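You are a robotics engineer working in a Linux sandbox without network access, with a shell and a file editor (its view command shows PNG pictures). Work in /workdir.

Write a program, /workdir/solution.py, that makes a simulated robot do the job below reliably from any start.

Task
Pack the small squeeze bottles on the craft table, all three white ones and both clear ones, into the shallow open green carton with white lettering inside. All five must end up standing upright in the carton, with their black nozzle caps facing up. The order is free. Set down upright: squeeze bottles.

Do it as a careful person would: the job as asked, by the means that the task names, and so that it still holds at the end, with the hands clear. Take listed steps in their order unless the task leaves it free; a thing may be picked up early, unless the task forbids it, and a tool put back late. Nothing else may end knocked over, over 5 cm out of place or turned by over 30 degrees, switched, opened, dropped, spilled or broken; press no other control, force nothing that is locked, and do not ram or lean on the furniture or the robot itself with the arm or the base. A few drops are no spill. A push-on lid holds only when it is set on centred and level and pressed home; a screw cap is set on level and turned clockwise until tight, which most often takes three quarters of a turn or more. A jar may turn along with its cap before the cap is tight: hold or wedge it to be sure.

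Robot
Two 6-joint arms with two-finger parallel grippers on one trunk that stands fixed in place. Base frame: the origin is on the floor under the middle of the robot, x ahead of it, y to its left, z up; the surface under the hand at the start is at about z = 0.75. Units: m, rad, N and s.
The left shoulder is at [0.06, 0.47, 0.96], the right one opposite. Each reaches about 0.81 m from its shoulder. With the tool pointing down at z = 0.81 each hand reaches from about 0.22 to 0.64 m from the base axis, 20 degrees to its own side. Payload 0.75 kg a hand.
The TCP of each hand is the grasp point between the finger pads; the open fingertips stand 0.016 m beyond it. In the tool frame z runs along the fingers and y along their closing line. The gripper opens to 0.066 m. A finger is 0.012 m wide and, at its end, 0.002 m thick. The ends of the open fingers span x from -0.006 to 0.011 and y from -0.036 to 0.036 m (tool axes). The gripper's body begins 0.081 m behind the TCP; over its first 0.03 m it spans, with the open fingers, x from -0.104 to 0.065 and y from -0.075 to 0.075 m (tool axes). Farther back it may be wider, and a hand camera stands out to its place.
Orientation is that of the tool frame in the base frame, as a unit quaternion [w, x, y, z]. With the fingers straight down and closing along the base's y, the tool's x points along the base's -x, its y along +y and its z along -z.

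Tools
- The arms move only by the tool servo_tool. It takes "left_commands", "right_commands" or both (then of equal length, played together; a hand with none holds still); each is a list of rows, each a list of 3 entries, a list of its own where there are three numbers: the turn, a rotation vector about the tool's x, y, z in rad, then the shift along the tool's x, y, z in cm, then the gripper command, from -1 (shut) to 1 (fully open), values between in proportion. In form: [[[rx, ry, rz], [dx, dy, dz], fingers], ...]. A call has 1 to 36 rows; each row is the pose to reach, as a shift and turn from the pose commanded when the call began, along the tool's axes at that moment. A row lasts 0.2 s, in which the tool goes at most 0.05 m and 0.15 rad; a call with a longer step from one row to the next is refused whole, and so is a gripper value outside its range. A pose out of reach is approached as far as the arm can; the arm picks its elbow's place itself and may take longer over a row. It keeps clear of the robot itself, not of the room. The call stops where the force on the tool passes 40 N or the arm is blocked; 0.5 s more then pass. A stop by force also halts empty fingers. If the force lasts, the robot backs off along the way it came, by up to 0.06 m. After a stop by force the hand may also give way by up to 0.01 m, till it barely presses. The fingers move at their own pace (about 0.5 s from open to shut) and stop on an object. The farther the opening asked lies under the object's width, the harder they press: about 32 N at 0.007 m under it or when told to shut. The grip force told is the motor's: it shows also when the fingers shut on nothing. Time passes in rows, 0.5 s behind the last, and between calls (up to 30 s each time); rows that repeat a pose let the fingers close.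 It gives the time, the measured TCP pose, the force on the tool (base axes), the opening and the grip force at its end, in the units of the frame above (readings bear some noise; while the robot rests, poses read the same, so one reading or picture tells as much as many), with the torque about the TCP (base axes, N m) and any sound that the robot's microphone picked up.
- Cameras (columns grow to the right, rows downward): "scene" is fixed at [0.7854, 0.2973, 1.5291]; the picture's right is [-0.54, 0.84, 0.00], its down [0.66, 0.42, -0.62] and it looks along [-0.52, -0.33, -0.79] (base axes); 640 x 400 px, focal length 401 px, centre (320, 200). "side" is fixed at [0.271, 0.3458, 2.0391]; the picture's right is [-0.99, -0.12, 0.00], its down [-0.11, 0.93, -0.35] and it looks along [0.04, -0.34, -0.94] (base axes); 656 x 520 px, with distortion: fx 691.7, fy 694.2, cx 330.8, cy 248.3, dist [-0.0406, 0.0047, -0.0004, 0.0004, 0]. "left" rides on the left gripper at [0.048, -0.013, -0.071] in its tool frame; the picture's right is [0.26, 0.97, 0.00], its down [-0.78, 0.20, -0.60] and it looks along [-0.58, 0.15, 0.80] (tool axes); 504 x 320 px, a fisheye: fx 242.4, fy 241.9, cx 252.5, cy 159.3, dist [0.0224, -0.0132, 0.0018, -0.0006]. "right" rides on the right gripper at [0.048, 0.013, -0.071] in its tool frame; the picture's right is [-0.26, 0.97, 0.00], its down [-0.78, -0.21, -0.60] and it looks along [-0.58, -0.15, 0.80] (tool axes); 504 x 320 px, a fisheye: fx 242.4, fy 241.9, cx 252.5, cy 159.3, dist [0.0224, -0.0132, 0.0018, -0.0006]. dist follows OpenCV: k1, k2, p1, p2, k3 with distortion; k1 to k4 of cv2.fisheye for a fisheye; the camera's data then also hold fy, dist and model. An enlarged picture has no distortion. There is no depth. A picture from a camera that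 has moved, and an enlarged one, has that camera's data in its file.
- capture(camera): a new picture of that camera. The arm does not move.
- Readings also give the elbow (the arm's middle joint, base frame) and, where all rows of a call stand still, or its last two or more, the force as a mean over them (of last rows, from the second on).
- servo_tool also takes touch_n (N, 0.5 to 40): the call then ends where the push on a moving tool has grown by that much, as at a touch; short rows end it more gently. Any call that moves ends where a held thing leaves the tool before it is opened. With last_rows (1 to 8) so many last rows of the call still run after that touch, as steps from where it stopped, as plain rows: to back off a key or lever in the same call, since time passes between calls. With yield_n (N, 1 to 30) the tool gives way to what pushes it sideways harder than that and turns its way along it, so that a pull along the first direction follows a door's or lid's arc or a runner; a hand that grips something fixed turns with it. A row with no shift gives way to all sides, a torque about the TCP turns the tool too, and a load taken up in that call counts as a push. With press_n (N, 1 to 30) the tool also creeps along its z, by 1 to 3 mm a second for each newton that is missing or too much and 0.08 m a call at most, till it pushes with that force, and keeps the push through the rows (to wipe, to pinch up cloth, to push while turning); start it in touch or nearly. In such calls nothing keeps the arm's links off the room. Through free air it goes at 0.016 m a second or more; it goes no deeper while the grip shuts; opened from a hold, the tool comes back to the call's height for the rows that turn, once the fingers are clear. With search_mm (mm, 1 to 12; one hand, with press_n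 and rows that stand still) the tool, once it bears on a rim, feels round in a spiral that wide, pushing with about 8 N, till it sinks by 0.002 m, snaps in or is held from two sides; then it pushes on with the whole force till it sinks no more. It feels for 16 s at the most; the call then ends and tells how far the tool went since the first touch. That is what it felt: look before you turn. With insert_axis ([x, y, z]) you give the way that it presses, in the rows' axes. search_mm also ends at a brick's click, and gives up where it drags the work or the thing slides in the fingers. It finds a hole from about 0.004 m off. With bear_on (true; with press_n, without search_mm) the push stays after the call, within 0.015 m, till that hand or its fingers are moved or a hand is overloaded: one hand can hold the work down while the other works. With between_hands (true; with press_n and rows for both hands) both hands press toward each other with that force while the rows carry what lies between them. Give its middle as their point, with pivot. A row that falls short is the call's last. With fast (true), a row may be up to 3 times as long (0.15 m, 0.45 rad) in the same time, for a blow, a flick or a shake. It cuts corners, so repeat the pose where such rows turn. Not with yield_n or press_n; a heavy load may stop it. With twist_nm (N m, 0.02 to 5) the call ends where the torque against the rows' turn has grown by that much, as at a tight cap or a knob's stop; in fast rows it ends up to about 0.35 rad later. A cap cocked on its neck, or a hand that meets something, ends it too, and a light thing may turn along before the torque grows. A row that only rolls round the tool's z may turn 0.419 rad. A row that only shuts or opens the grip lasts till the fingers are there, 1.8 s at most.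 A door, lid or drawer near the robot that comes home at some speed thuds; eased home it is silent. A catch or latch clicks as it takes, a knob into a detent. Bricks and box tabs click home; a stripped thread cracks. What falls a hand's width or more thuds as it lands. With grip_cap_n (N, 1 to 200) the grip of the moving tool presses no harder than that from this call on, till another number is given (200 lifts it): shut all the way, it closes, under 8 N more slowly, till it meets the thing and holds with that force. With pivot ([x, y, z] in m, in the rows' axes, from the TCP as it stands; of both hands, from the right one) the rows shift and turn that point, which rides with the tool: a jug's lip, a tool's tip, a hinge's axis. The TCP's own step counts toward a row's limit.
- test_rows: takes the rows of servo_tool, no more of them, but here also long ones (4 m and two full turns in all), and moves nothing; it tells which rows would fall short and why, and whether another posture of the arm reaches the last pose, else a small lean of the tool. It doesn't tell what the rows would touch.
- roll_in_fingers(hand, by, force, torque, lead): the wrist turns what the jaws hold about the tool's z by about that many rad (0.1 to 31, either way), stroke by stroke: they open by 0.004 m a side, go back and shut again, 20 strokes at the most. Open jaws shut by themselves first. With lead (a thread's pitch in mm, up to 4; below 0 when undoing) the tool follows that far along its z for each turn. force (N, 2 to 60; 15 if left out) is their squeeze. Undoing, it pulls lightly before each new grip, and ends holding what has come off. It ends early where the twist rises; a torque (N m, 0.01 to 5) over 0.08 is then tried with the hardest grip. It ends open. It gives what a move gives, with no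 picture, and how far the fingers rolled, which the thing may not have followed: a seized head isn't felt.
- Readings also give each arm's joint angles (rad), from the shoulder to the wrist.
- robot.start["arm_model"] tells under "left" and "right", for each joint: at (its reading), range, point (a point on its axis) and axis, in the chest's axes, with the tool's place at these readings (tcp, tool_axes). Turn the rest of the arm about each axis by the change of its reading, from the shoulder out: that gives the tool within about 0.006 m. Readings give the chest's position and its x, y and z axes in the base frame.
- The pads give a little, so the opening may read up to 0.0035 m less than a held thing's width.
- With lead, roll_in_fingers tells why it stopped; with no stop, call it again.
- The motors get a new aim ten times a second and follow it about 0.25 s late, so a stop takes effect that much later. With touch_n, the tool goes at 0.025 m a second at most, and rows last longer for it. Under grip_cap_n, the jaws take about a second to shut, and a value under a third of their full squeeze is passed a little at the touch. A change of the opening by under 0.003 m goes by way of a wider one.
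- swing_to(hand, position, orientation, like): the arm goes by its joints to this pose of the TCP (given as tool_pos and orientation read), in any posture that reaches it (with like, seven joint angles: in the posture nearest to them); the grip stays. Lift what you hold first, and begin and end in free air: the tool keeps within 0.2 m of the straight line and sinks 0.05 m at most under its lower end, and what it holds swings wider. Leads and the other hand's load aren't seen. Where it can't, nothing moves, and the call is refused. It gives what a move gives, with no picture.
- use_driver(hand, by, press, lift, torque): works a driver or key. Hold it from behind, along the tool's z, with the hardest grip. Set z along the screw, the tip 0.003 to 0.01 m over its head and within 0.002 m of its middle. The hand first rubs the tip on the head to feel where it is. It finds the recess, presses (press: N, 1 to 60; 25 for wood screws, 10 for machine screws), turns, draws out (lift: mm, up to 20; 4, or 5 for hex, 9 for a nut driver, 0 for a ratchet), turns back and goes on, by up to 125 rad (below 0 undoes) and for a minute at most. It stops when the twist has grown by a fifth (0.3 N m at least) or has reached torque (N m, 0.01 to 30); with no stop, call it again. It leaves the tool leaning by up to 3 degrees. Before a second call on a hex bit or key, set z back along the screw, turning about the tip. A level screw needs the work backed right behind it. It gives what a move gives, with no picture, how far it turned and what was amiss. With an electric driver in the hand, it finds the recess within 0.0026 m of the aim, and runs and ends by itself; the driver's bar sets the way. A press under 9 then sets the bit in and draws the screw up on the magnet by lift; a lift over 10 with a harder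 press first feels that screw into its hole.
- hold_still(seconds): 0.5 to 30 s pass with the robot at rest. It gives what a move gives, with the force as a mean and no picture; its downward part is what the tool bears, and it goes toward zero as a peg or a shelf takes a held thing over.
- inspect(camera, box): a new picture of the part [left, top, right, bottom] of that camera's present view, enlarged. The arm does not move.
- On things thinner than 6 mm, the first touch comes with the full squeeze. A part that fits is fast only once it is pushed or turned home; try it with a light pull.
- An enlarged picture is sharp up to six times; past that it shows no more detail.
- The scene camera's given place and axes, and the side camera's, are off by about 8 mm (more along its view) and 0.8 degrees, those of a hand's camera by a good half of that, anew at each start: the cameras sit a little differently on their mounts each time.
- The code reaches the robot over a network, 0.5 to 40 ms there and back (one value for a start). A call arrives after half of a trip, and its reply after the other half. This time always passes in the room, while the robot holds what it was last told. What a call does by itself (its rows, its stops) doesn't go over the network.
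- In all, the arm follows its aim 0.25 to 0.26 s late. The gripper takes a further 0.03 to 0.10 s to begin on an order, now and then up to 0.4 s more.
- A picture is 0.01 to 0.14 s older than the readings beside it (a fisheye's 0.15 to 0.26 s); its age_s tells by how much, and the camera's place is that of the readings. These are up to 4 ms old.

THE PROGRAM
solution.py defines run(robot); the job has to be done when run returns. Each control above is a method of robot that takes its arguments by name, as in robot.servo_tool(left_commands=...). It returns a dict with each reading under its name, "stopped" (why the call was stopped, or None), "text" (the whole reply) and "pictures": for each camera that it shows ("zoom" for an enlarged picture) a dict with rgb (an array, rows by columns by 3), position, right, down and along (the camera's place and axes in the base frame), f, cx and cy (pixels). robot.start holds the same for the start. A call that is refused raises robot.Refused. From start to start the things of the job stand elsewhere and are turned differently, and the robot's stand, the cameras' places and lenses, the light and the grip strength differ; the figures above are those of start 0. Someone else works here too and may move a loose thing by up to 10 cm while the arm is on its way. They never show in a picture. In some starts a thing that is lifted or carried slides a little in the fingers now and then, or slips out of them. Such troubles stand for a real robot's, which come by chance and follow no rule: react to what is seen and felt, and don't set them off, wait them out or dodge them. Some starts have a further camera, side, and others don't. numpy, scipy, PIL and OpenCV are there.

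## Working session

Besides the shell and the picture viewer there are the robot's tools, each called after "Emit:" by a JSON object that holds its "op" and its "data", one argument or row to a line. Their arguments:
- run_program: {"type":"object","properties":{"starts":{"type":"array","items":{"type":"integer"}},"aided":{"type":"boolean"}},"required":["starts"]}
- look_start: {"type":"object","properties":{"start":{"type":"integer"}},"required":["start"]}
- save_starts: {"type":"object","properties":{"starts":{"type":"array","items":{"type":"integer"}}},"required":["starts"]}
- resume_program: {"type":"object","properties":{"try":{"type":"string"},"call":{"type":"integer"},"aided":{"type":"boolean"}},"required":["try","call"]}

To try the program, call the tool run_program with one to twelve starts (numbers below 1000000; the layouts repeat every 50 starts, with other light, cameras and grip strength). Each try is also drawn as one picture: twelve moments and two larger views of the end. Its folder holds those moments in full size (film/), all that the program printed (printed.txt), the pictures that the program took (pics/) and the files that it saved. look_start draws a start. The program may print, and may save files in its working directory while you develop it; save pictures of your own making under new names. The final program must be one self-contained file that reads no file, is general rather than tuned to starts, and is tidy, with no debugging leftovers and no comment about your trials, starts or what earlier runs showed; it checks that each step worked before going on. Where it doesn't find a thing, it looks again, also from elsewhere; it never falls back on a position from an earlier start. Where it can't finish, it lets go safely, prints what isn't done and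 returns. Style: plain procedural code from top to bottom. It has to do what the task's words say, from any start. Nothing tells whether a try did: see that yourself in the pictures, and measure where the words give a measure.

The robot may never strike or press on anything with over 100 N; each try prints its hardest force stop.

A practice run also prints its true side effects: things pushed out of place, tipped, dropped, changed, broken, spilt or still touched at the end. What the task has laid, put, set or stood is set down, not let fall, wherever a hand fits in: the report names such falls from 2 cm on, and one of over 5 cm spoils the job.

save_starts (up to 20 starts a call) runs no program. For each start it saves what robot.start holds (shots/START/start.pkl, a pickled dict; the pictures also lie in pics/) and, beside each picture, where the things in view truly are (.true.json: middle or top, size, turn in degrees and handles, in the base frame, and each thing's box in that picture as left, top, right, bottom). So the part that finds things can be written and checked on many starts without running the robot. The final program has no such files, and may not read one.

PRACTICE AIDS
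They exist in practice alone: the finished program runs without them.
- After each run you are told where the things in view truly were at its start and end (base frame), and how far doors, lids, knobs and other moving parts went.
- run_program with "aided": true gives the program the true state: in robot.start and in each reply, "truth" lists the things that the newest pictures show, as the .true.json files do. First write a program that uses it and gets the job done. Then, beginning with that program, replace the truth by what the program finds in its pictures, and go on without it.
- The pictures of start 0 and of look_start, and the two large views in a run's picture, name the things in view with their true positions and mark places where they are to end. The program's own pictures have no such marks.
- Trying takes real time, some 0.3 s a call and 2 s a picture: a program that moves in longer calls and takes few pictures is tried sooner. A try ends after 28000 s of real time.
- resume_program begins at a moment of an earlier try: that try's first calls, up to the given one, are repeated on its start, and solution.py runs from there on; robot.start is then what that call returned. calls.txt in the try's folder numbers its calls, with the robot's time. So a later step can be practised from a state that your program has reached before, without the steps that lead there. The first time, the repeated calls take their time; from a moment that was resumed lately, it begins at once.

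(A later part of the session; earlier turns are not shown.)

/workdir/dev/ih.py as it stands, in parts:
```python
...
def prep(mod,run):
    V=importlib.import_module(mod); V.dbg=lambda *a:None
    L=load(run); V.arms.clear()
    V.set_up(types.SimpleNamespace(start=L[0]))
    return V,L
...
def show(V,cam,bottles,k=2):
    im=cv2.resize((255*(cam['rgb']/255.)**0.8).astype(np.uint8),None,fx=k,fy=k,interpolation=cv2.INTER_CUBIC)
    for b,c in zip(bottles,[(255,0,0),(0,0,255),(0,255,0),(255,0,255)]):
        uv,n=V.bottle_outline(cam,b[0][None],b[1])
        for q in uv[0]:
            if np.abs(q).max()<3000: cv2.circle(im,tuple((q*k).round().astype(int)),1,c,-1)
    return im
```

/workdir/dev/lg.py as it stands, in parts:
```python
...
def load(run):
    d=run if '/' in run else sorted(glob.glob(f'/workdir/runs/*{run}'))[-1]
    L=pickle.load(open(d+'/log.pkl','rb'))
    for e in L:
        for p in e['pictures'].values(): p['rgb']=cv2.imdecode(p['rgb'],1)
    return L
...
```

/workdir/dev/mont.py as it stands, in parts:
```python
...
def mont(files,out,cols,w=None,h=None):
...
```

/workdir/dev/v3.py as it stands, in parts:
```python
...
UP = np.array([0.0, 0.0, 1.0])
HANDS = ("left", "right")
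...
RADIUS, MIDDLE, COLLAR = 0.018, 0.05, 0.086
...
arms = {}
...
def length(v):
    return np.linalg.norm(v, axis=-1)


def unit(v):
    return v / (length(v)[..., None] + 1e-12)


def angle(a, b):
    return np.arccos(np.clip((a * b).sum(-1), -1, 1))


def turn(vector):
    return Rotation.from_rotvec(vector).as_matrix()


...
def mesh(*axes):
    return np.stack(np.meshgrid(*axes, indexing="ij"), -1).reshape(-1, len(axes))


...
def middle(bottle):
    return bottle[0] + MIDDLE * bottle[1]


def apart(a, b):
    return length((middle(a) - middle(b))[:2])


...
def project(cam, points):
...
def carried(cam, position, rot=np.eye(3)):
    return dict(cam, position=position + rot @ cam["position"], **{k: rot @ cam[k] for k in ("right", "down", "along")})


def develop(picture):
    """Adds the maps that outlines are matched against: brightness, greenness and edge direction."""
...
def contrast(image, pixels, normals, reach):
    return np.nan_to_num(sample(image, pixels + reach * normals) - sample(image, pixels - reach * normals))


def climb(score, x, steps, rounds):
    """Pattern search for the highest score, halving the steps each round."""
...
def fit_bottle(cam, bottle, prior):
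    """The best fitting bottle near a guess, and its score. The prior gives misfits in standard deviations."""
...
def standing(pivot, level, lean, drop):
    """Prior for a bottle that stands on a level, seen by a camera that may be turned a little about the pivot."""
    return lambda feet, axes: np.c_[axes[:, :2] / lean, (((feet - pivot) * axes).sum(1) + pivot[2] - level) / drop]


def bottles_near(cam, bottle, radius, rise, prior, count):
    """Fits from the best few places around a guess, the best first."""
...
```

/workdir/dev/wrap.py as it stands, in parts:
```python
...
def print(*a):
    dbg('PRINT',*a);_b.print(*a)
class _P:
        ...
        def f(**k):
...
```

View /tmp/a.png

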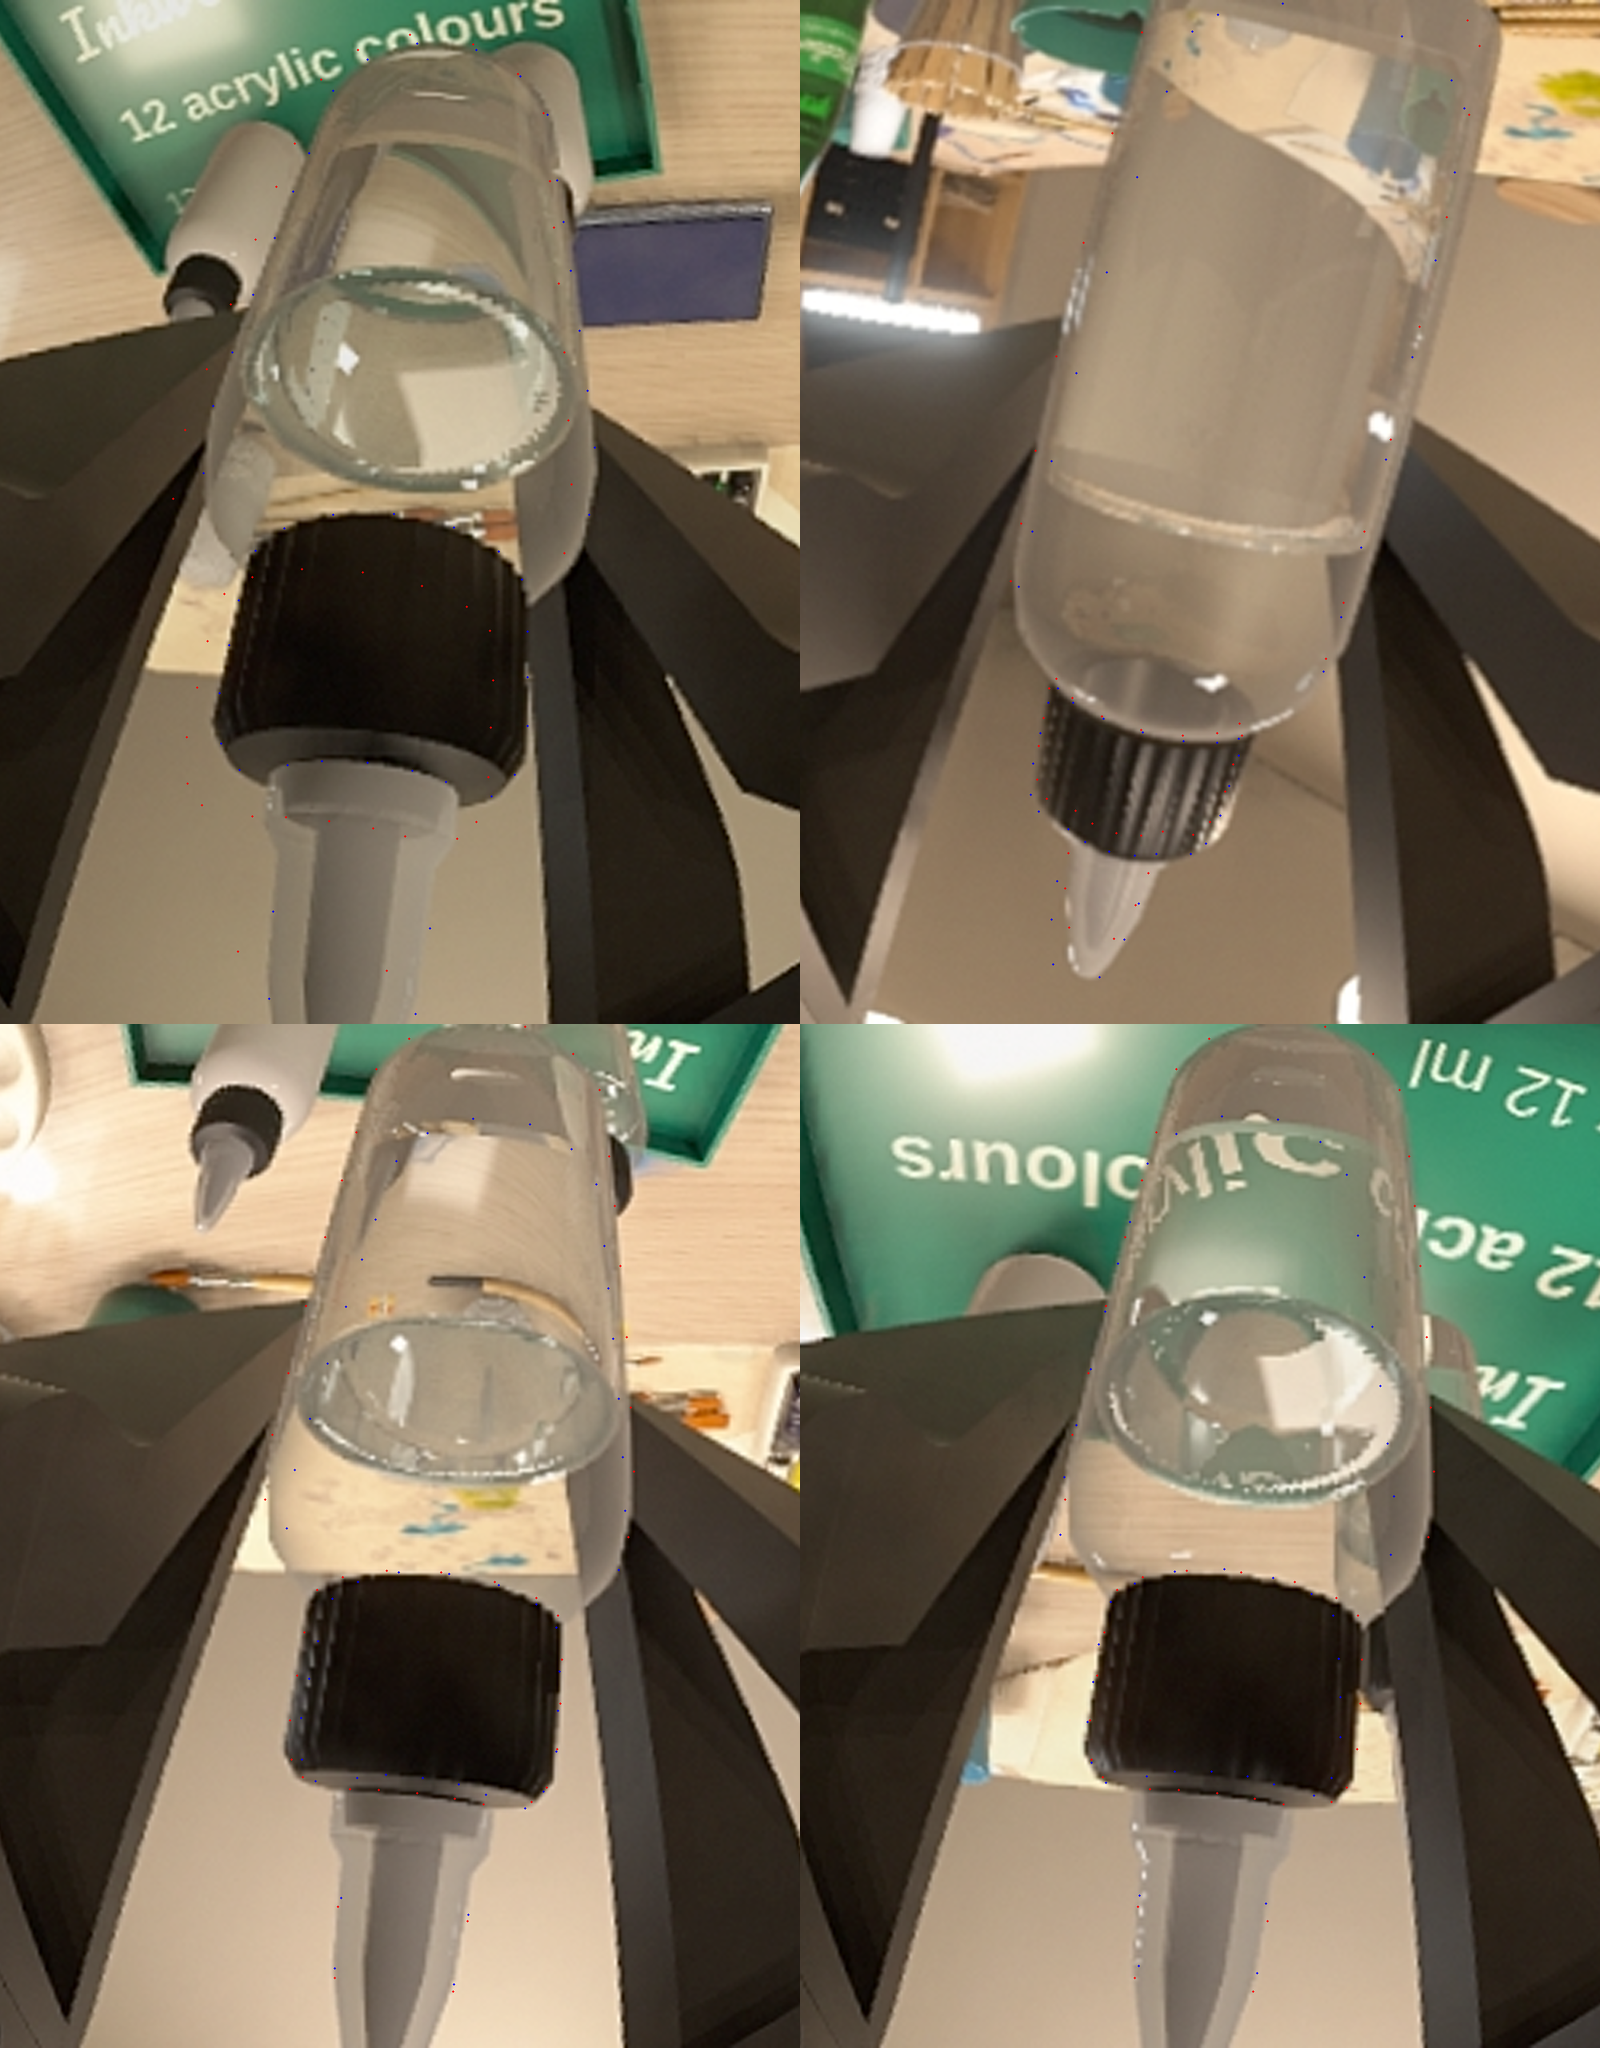

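```bash
cd /workdir && cat > t25.py <<'EOF'
from dev.ih import *
import pickle, v3 as V, time
from v3 import *
S=pickle.load(open('heldset.pkl','rb'))
Y=np.array([0,1.,0])
def tilt(b): return np.degrees(np.arctan2(-b[1][0],-b[1][2]))
def truth(s):
    k=(s['run'][-3:],s['n'])
    if k in (('117',122),('117',128)): r=s['ref']; return (r[0]-middle(r)*Y,r[1])
    if k in (('101',51),('101',57)): return None
    return s['fit']
def measure(cam,load):
    def prior_about(b,sp,sl):
        def prior(feet,leans):
            mid=feet+MIDDLE*leans
            return np.c_[(mid-middle(b)*[1,0,1])/[sp,0.001,sp],(leans-b[1]*[1,0,1])/[sl,0.015,sl]]
        return prior
    foot,axis=load
    same=bottles_near(cam,load,0.004,0.002,prior_about(load,0.0015,0.025),2)[0]
    if same[1]>0.78: return same,0
    guesses=[(foot+(MIDDLE-slide)*axis-MIDDLE*lean,lean) for slide in (0,0.012,0.024) for lean in turn(np.outer((-0.3,-0.15,0,0.15,0.3),Y))@axis]
    free=max([bottles_near(cam,g,0.008,0.004,prior_about(load,0.01,0.2),1)[0] for g in guesses],key=lambda f:f[1])
    return (free,1) if free[1]>same[1]+0.08 else (same,2)
rng=np.random.default_rng(0)
for mode in ('none','slide'):
  E=[]
  for s in S:
    cam=dict(develop(s['pic']),**s['mount']); t=truth(s); g=s['ref']
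    if mode=='slide':
        ax=turn(Y*rng.uniform(-.25,.25))@g[1]; m=middle(g)+g[1]*rng.uniform(0,0.02)+np.cross(Y,g[1])*rng.uniform(-.004,.004); g=(m-MIDDLE*ax,ax)
    t0=time.time();(b,sc),how=measure(cam,g)
    if t is None: print('  101',np.round(1000*middle(b),1),round(tilt(b),1),round(sc,2),how); continue
    e=(1000*length(b[0]-t[0]),tilt(b)-tilt(t),sc,how,time.time()-t0);E.append(e)
    if e[0]>3 or abs(e[1])>2.5: print(mode,s['run'],s['n'],np.round(e,2))
  E=np.array(E);print(mode,np.median(np.abs(E),0),np.bincount(E[:,3].astype(int)),E[:,2].min())
EOF
time python3 t25.py
```

```text
  101 [ 3.6  0.1 -1. ] 61.7 0.64 1
  101 [-9.7  0.6  8.5] 51.0 0.74 1
none [0.078  0.0415 0.8681 0.     0.1154] [75  1  2] 0.7149754548903435
  101 [ 3.3  0.1 -0.7] 56.9 0.66 1
  101 [ 4.5  0.2 -1.7] 62.1 0.74 1
slide 009_start104 92 [15.45 -8.74  0.79  0.    0.12]
slide 009_start112 82 [8.52 6.08 0.81 0.   0.12]
slide 009_start117 122 [ 8.88 -5.31  0.77  1.    1.03]
slide 009_start117 128 [ 4.04 -2.6   0.8   0.    0.11]
slide [0.0991 0.0825 0.868  1.     1.0388] [23 55] 0.7401803110544678
real	1m20.105s
user	1m20.157s
sys	0m0.124s
```

```bash
cd /workdir && cat > t26.py <<'EOF'
from dev.ih import *
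import pickle, v3 as V, time
from v3 import *
S=pickle.load(open('lookset.pkl','rb'))
for lean,sp in ((0.07,1),(0.025,0.3),(0.02,0.2)):
  E=[]
  for s in S:
    if s['radius']>0.02: continue
    cam=carried(dict(develop(s['pic']),**s['mount']),s['pos'],s['axes']); b=s['guess']; r=s['radius']
    st=standing(s['pos'],s['level'],lean,0.005 if sp==1 else 0.002)
    prior=lambda f,a: np.c_[st(f,a),(f+MIDDLE*a-middle(b))[:,:2]/(sp*r if sp<1 else 1)]
    fits=bottles_near(cam,b,r,0.008,prior,2)
    if sp<1: fits.append(fit_bottle(cam,b,prior))
    f,sc=max(fits,key=lambda fit:fit[1]-10*apart(fit[0],b))
    e=(1000*apart(f,b),np.degrees(angle(f[1],UP)),sc); E.append(e)
    if e[0]>3 or e[1]>2 or sc<0.72: print(lean,s['run'],s['n'],r,np.round(e,2))
  E=np.array(E);print(lean,np.median(E,0),E.max(0),E.min(0))
EOF
time python3 t26.py
```

```text
0.07 009_start100 32 0.016 [4.97 1.56 0.81]
0.07 009_start100 72 0.016 [4.53 2.64 0.69]
0.07 009_start100 75 0.01 [1.11 0.24 0.69]
0.07 009_start100 150 0.016 [7.33 3.83 0.7 ]
0.07 009_start100 188 0.016 [5.13 0.61 0.84]
0.07 009_start101 43 0.01 [3.44 4.14 0.69]
0.07 009_start104 75 0.016 [3.22 1.37 0.91]
0.07 009_start104 115 0.016 [3.2  0.65 0.82]
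0.07 009_start108 115 0.016 [4.12 0.45 0.92]
0.07 009_start108 200 0.016 [3.81 0.51 0.8 ]
0.07 009_start117 34 0.016 [5.96 1.06 0.79]
0.07 009_start118 150 0.01 [0.8  0.06 0.69]
0.07 009_start119 34 0.016 [3.08 0.25 0.85]
0.07 009_start119 199 0.016 [4.24 0.43 0.91]
0.07 [0.947  0.3011 0.8527] [7.3289 4.144  0.9406] [0.1141 0.0555 0.6874]
0.025 009_start100 32 0.016 [4.95 0.82 0.81]
0.025 009_start100 72 0.016 [4.42 0.72 0.68]
0.025 009_start100 75 0.01 [1.09 0.15 0.69]
0.025 009_start100 150 0.016 [7.83 2.96 0.7 ]
0.025 009_start100 188 0.016 [5.1  0.38 0.84]
0.025 009_start101 43 0.01 [1.22 0.71 0.52]
0.025 009_start104 75 0.016 [3.22 1.37 0.91]
0.025 009_start104 115 0.016 [3.15 0.54 0.82]
0.025 009_start108 115 0.016 [3.89 0.35 0.92]
0.025 009_start108 200 0.016 [3.73 0.52 0.8 ]
0.025 009_start117 34 0.016 [5.89 0.89 0.79]
0.025 009_start118 150 0.01 [0.8  0.07 0.69]
0.025 009_start119 34 0.016 [3.   0.26 0.85]
0.025 009_start119 199 0.016 [4.27 0.41 0.91]
0.025 [0.9271 0.2871 0.8534] [7.8306 2.961  0.9421] [0.1145 0.0124 0.5176]
0.02 009_start100 32 0.016 [4.89 0.84 0.81]
0.02 009_start100 72 0.016 [4.47 0.61 0.68]
0.02 009_start100 75 0.01 [1.06 0.12 0.69]
0.02 009_start100 150 0.016 [7.91 2.06 0.7 ]
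0.02 009_start100 188 0.016 [5.07 0.51 0.84]
0.02 009_start101 43 0.01 [0.95 0.29 0.47]
0.02 009_start104 75 0.016 [3.22 1.31 0.91]
0.02 009_start104 115 0.016 [3.16 0.57 0.82]
0.02 009_start108 115 0.016 [3.88 0.32 0.92]
0.02 009_start108 200 0.016 [3.76 0.52 0.8 ]
0.02 009_start117 34 0.016 [5.88 0.8  0.79]
0.02 009_start118 150 0.01 [0.81 0.04 0.69]
0.02 009_start119 199 0.016 [4.31 0.37 0.91]
0.02 [0.9623 0.2947 0.8531] [7.9058 2.0633 0.9411] [0.1513 0.0258 0.4655]
real	1m1.338s
user	1m1.326s
sys	0m0.204s
```

```bash
cd /workdir && cat > t25.py <<'EOF'
from dev.ih import *
import pickle, v3 as V, time
from v3 import *
S=pickle.load(open('heldset.pkl','rb'))
Y=np.array([0,1.,0])
def tilt(b): return np.degrees(np.arctan2(-b[1][0],-b[1][2]))
def truth(s):
    k=(s['run'][-3:],s['n'])
    if k in (('117',122),('117',128)): r=s['ref']; return (r[0]-middle(r)*Y,r[1])
    if k in (('101',51),('101',57)):
        ax=np.array([-np.sin(1.135),0,-np.cos(1.135)]); s['ref']=(np.array([0.009,0,0.001])-MIDDLE*ax,ax); return s['ref']
    return s['fit']
def measure(cam,load):
    foot,axis=load
    centre=middle(load)*[1,0,1]; frame=np.column_stack([np.cross(Y,axis),Y,axis])
    def prior(feet,leans):
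        return np.c_[(feet+MIDDLE*leans-centre)@frame/[0.002,0.001,0.015],leans@frame[:,:2]/[0.15,0.015]]
    fits=bottles_near(cam,load,0.004,0.002,prior,1)
    if fits[0][1]<0.8:
        for slide,lean in itertools.product((0,0.012,0.024),turn(np.outer((-0.3,-0.15,0,0.15,0.3),Y))@axis):
            fits+=bottles_near(cam,(centre-slide*axis-MIDDLE*lean,lean),0.006,0.004,prior,1)
    return max(fits,key=lambda f:f[1]-0.008*(prior(f[0][0][None],f[0][1][None])**2).sum()),len(fits)>1
rng=np.random.default_rng(0)
for mode in ('none','slide','alongz'):
  E=[]
  for s in S:
    cam=dict(develop(s['pic']),**s['mount']); t=truth(s); g=s['ref']
    if mode=='slide':
        ax=turn(Y*rng.uniform(-.25,.25))@g[1]; m=middle(g)+g[1]*rng.uniform(0,0.02)+np.cross(Y,g[1])*rng.uniform(-.002,.002); g=(m-MIDDLE*ax,ax)
    if mode=='alongz': g=(g[0]-UP*rng.uniform(0.003,0.01),g[1])
    t0=time.time();(b,sc),how=measure(cam,g)
    e=(1000*length(b[0]-t[0]),tilt(b)-tilt(t),sc,how,time.time()-t0);E.append(e)
    if e[0]>3 or abs(e[1])>2.5 or sc<0.7: print(mode,s['run'],s['n'],np.round(e,2))
  E=np.array(E);print(mode,np.median(np.abs(E),0),np.bincount(E[:,3].astype(int)),E[:,2].min())
EOF
time python3 t25.py
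```

```text
none 009_start101 51 [ 9.38 -7.81  0.64  1.    0.96]
none 009_start101 57 [ 5.6  -3.09  0.74  1.    0.95]
none [0.0736 0.0487 0.8673 0.     0.0567] [71  9] 0.64377412464654
slide 009_start100 49 [ 3.68 -1.79  0.85  1.    1.11]
slide 009_start101 51 [5.28 0.23 0.48 1.   0.97]
slide 009_start101 57 [ 5.71 -3.02  0.74  1.    0.95]
slide 009_start104 92 [16.08 -9.57  0.8   1.    1.06]
slide [0.083  0.06   0.865  0.     0.0697] [50 30] 0.48475937934918945
alongz 009_start101 51 [ 4.86 -0.78  0.56  1.    1.19]
alongz 009_start101 57 [5.47 0.44 0.58 1.   1.13]
alongz [0.0901 0.0504 0.8654 0.     0.071 ] [64 16] 0.558999536744954
real	1m13.928s
user	1m13.398s
sys	0m0.130s
```

```bash
cd /workdir && cat > t27.py <<'EOF'
from dev.ih import *
import v3 as V,glob,pickle
from v3 import *
ims=[]
for run in ('009_start100','009_start101'):
    V,L=prep('v3',run)
    for hand in HANDS:
        arm=V.arms[hand]
        cam=carried(develop(L[0]['pictures'][hand]),-arm['rot'].T@arm['pos'],arm['rot'].T)
        print(run,hand,np.round(1000*cam['position'],1),np.round(1000*arm['mount']['position'],1))
        cam=dict(cam,**arm['mount'])
        corners = np.array([[0.0122, 0.0477, -0.0086], [0.0082, 0.0334, 0.0164],[-0.0019, 0.0332, 0.0164], [-0.0139, 0.0363, -0.0186]])
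        im=show(V,cam,[],2)
        for s in (-1,1): cv2.polylines(im,[(2*project(cam,corners*[1,s,1])).round().astype(np.int32)],False,(0,255,0),1)
        ims.append(im)
mont.mont(ims,'/tmp/a.png',2,900)
EOF
python3 t27.py; grep -E " plan |align" runs/009_start100/dbg.txt | cut -c1-200
```

```text
009_start100 left [ 48.5 -12.5 -70.7] [ 43.7  -7.5 -64. ]
009_start100 right [ 47.2  11.9 -70.9] [ 41.7   9.3 -67.4]
009_start101 left [ 48.7 -12.9 -70.7] [ 45.5 -11.6 -70.5]
009_start101 right [ 46.5  13.4 -70.9] [ 52.5   9.7 -68.1]
  19.4 #11 align left [30.8 -9.9 -6.3] [-2.5 -0.2  1.5] 0.7182177 offset [30.8 -9.9 -6.3]
  34.4 #19 align right [23.   0.2  3.5] [-2.   2.7  1.6] 0.696969 offset [23.   0.2  3.5]
  41.7 #22 plan 12.25 right [ 0.2422 -0.2179  0.8077  1.9858  0.      0.7854] [ 0.56   -0.0057  0.8318  1.0092  0.      0.7854]
  78.9 #49 align right [6.8 3.2 3. ] [-1.8  0.5  0. ] 0.20525344 offset [29.8  3.5  6.5]
  96.8 #61 plan 9.234 left [ 0.2827  0.0757  0.8082 -0.2752  0.      0.6283] [ 0.551   0.1056  0.8322 -0.6388  0.      0.6283]
 129.7 #89 align left [-0.2 -0.4  1. ] [-1.2 -2.5  0.5] 0.3014659 offset [ 30.5 -10.3  -5.2]
 146.8 #101 plan 7.171 left [ 0.3883  0.1345  0.8086 -0.5362  0.      0.3491] [ 0.486   0.1002  0.8325 -0.4548  0.      0.3491]
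 176.8 #128 align left [ 3.9  3.6 -0.4] [-0.3 -0.4 -0.7] 0.3357093 offset [34.4 -6.6 -5.6]
 193.8 #140 plan 6.487 right [ 0.3875 -0.2398  0.8078  1.6548  0.      0.7854] [0.4909 0.034  0.8318 0.8633 0.     0.7854]
 229.1 #167 align right [-0.1  5.1  3.5] [-1.5  0.2 -0. ] 0.19308901 offset [29.7  8.5 10. ]
 245.9 #178 plan 1.867 right [ 0.3924 -0.1517  0.8083 -0.0183 -0.      0.6283] [ 0.497  -0.0345  0.8322  0.7835  0.      0.6283]
 276.9 #205 align right [ 1.6 -8.1 -0.3] [ 2.1  1.5 -0.4] 0.2291357 offset [31.4  0.5  9.7]
```

View /tmp/a.png

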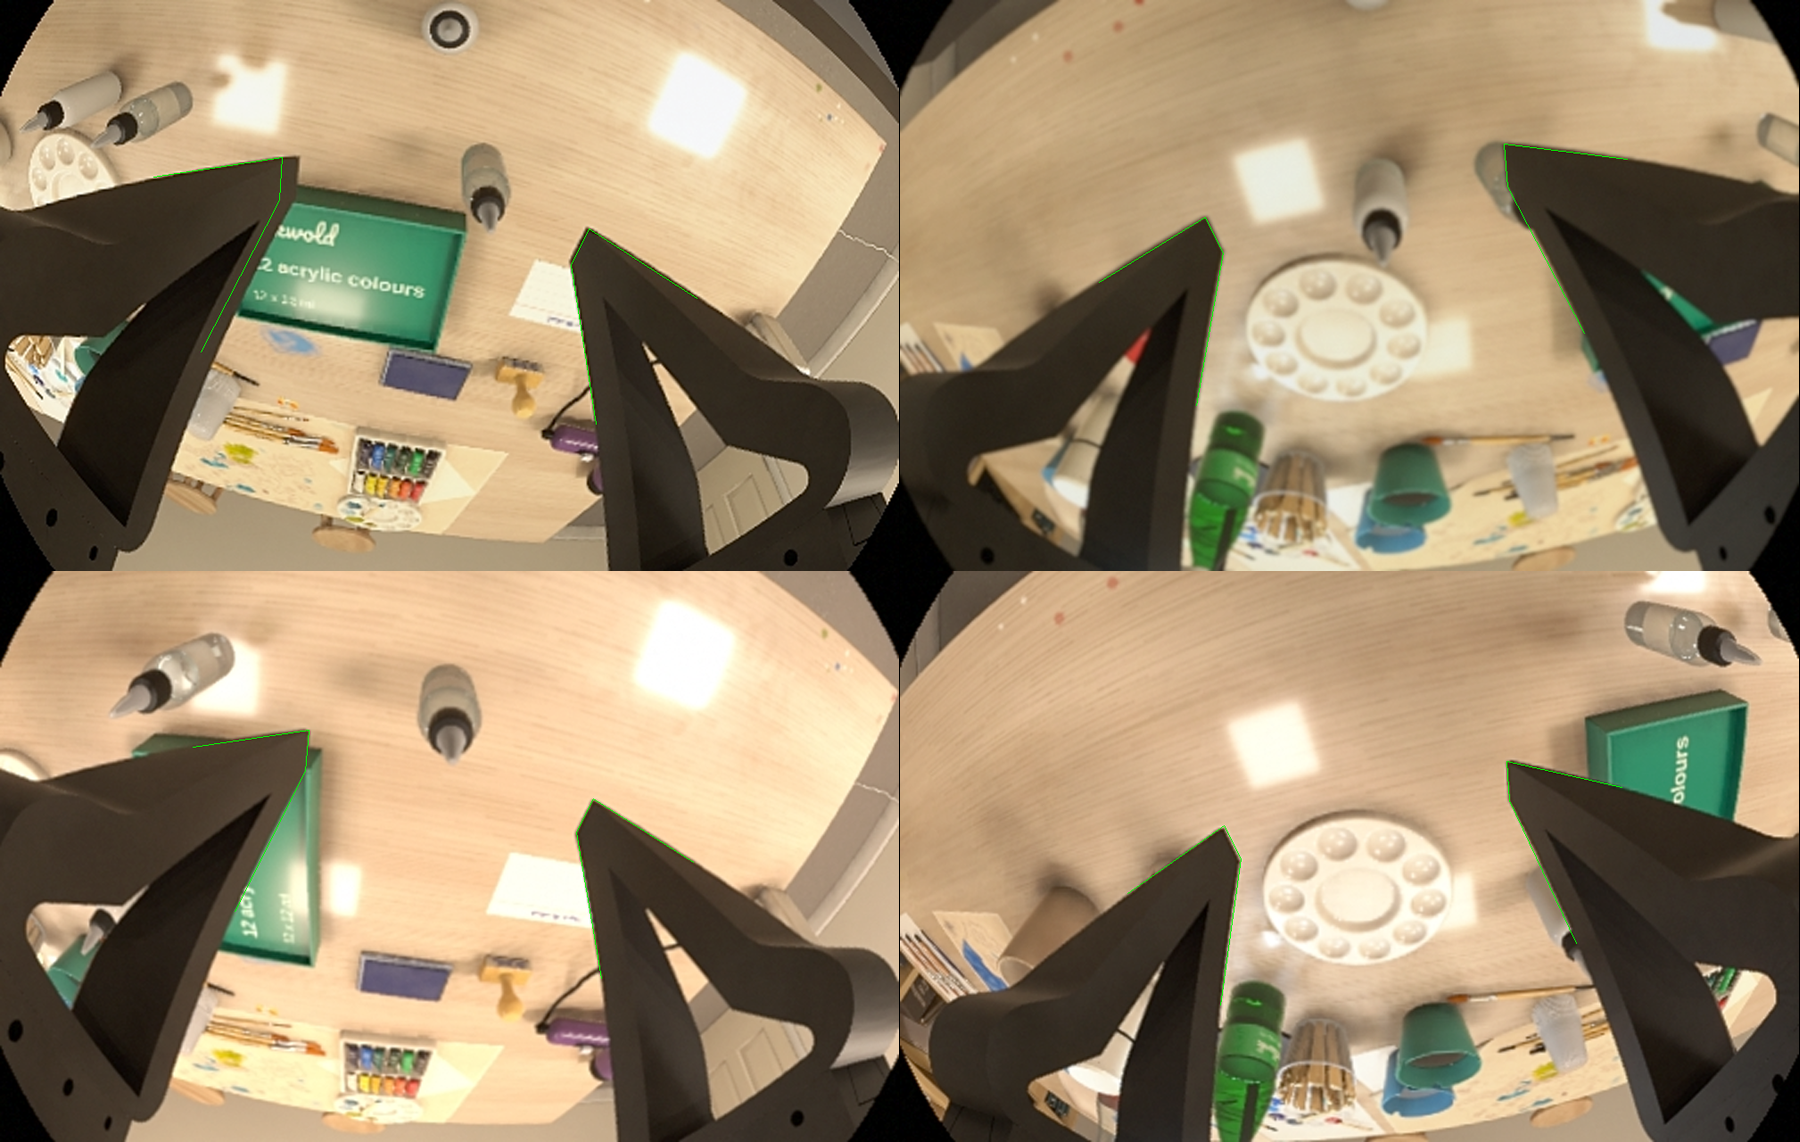

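```bash
cd /workdir && cat > t28.py <<'EOF'
from dev.ih import *
import v3 as V,glob,pickle,time
from v3 import *
def ms(cam,mode):
    corners = np.array([[0.0122, 0.0477, -0.0086], [0.0082, 0.0334, 0.0164],
                        [-0.0019, 0.0332, 0.0164], [-0.0139, 0.0363, -0.0186]])
    points, ahead = [], []
    for side, (i, count) in itertools.product((-1, 1), enumerate((8, 3, 8))):
        a, b = corners[i] * [1, side, 1], corners[i + 1] * [1, side, 1]
        points += [a + (b - a) * (k + 0.5) / count for k in range(count)]
        ahead += [side * unit(b - a) * 0.001] * count
    points = np.array(points)
    outward = unit(project(cam, points + ahead) - project(cam, points))[:, ::-1] * [-1, 1]
    def score(shifts, reach,g=1):
        return np.tanh(g*contrast(cam["light"], project(cam, points - shifts[:, None]), outward, reach)).mean(1)
    grid = mesh(*[np.arange(-0.014, 0.0141, 0.002)] * 3)
    if mode==0: x=climb(lambda x: score(x, 1.2), grid[score(grid, 3).argmax()], [0.001] * 3, 4)
    else:
        xs=np.array([climb(lambda x: score(x, 1.2,mode), g, [0.001] * 3, 4) for g in grid[np.argsort(-score(grid, 3,mode))[:20]]])
        x=xs[score(xs,1.2,mode).argmax()]
    return x,score(x[None],1.2,3)[0]
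starts=[(f,pickle.load(open(f,'rb'))) for f in sorted(glob.glob('shots/*/start.pkl'))]
for d in sorted(glob.glob('runs/00[89]_*')):
    e=pickle.load(open(d+'/log.pkl','rb'))[0]
    for p in e['pictures'].values(): p['rgb']=cv2.imdecode(p['rgb'],1)
    starts.append((d,e))
for f,e in starts:
    for hand in HANDS:
        w,x,y,z=e[hand+'_orientation'];rot=Rotation.from_quat([x,y,z,w]).as_matrix();pos=np.array(e[hand+'_tool_pos'])
        cam=carried(develop(e['pictures'][hand]),-rot.T@pos,rot.T)
        r=[ms(cam,m) for m in (0,1,3)]
        if max(length(r[0][0]-q[0]) for q in r)>0.0007 or r[2][1]<0.8: print(f,hand,*['%s %.2f'%(np.round(1000*a,1),b) for a,b in r])
EOF
time python3 t28.py
```

```text
shots/11/start.pkl left [ 4.5 -1.2 -3.9] 0.89 [ 4.5 -1.2 -3.9] 0.89 [ 4.6 -1.2 -5. ] 0.91
shots/16/start.pkl right [ 1.5 -1.8 -1.6] 0.83 [-0.8 -4.4  5.2] 0.82 [ 1.4 -1.6 -2. ] 0.85
shots/19/start.pkl left [-0.5  0.4  4.6] 0.81 [-0.5  0.4  4.6] 0.81 [-0.4  0.4  3.6] 0.83
shots/5/start.pkl left [ 5.4  4.6 -0.9] 0.89 [ 5.4  4.6 -0.9] 0.89 [5.  4.5 0.8] 0.89
shots/5/start.pkl right [-2.1  0.2  2.3] 0.82 [-0.2  2.6 -3.5] 0.90 [ 0.   2.8 -5.1] 0.91
shots/6/start.pkl right [-10.4   2.6   0.2] 0.88 [-12.1  -0.4   6.9] 0.81 [-10.4   2.8  -0.1] 0.90
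shots/7/start.pkl left [-1.6 -5.8 11.1] 0.86 [-1.6 -5.8 11.1] 0.86 [-1.4 -5.9 10.4] 0.88
shots/7/start.pkl right [-2.5  0.9 -8.5] 0.94 [-2.5  0.9 -8.5] 0.94 [-2.3  0.9 -9.6] 0.95
runs/008_start66 right [ 1.9 -0.5 -3. ] 0.91 [ 1.9 -0.5 -3. ] 0.91 [ 2.  -0.4 -3.9] 0.92
runs/009_start100 left [-4.9  5.   6.8] 0.71 [-3.1  3.   1. ] 0.94 [-3.   3.   0.5] 0.94
runs/009_start101 left [-3.3  1.4  0.2] 0.86 [-3.3  1.4  0.2] 0.86 [-3.3  1.2 -0.9] 0.88
runs/009_start104 left [-0.5  5.9  7.1] 0.91 [-0.5  5.9  7.1] 0.91 [-0.4  5.8  6.4] 0.91
runs/009_start108 right [ 7.   1.4 -8.2] 0.85 [ 7.   1.4 -8.2] 0.85 [ 7.   1.2 -9.1] 0.86
runs/009_start117 left [-7.5 -1.1  0.2] 0.79 [-7.5 -1.1  0.2] 0.79 [-7.8 -1.2  1.5] 0.78
runs/009_start118 right [-7.8 -0.9  1.6] 0.93 [-7.8 -0.9  1.6] 0.93 [-7.5 -0.9  0.8] 0.94
real	0m7.207s
user	0m6.447s
sys	0m0.469s
```

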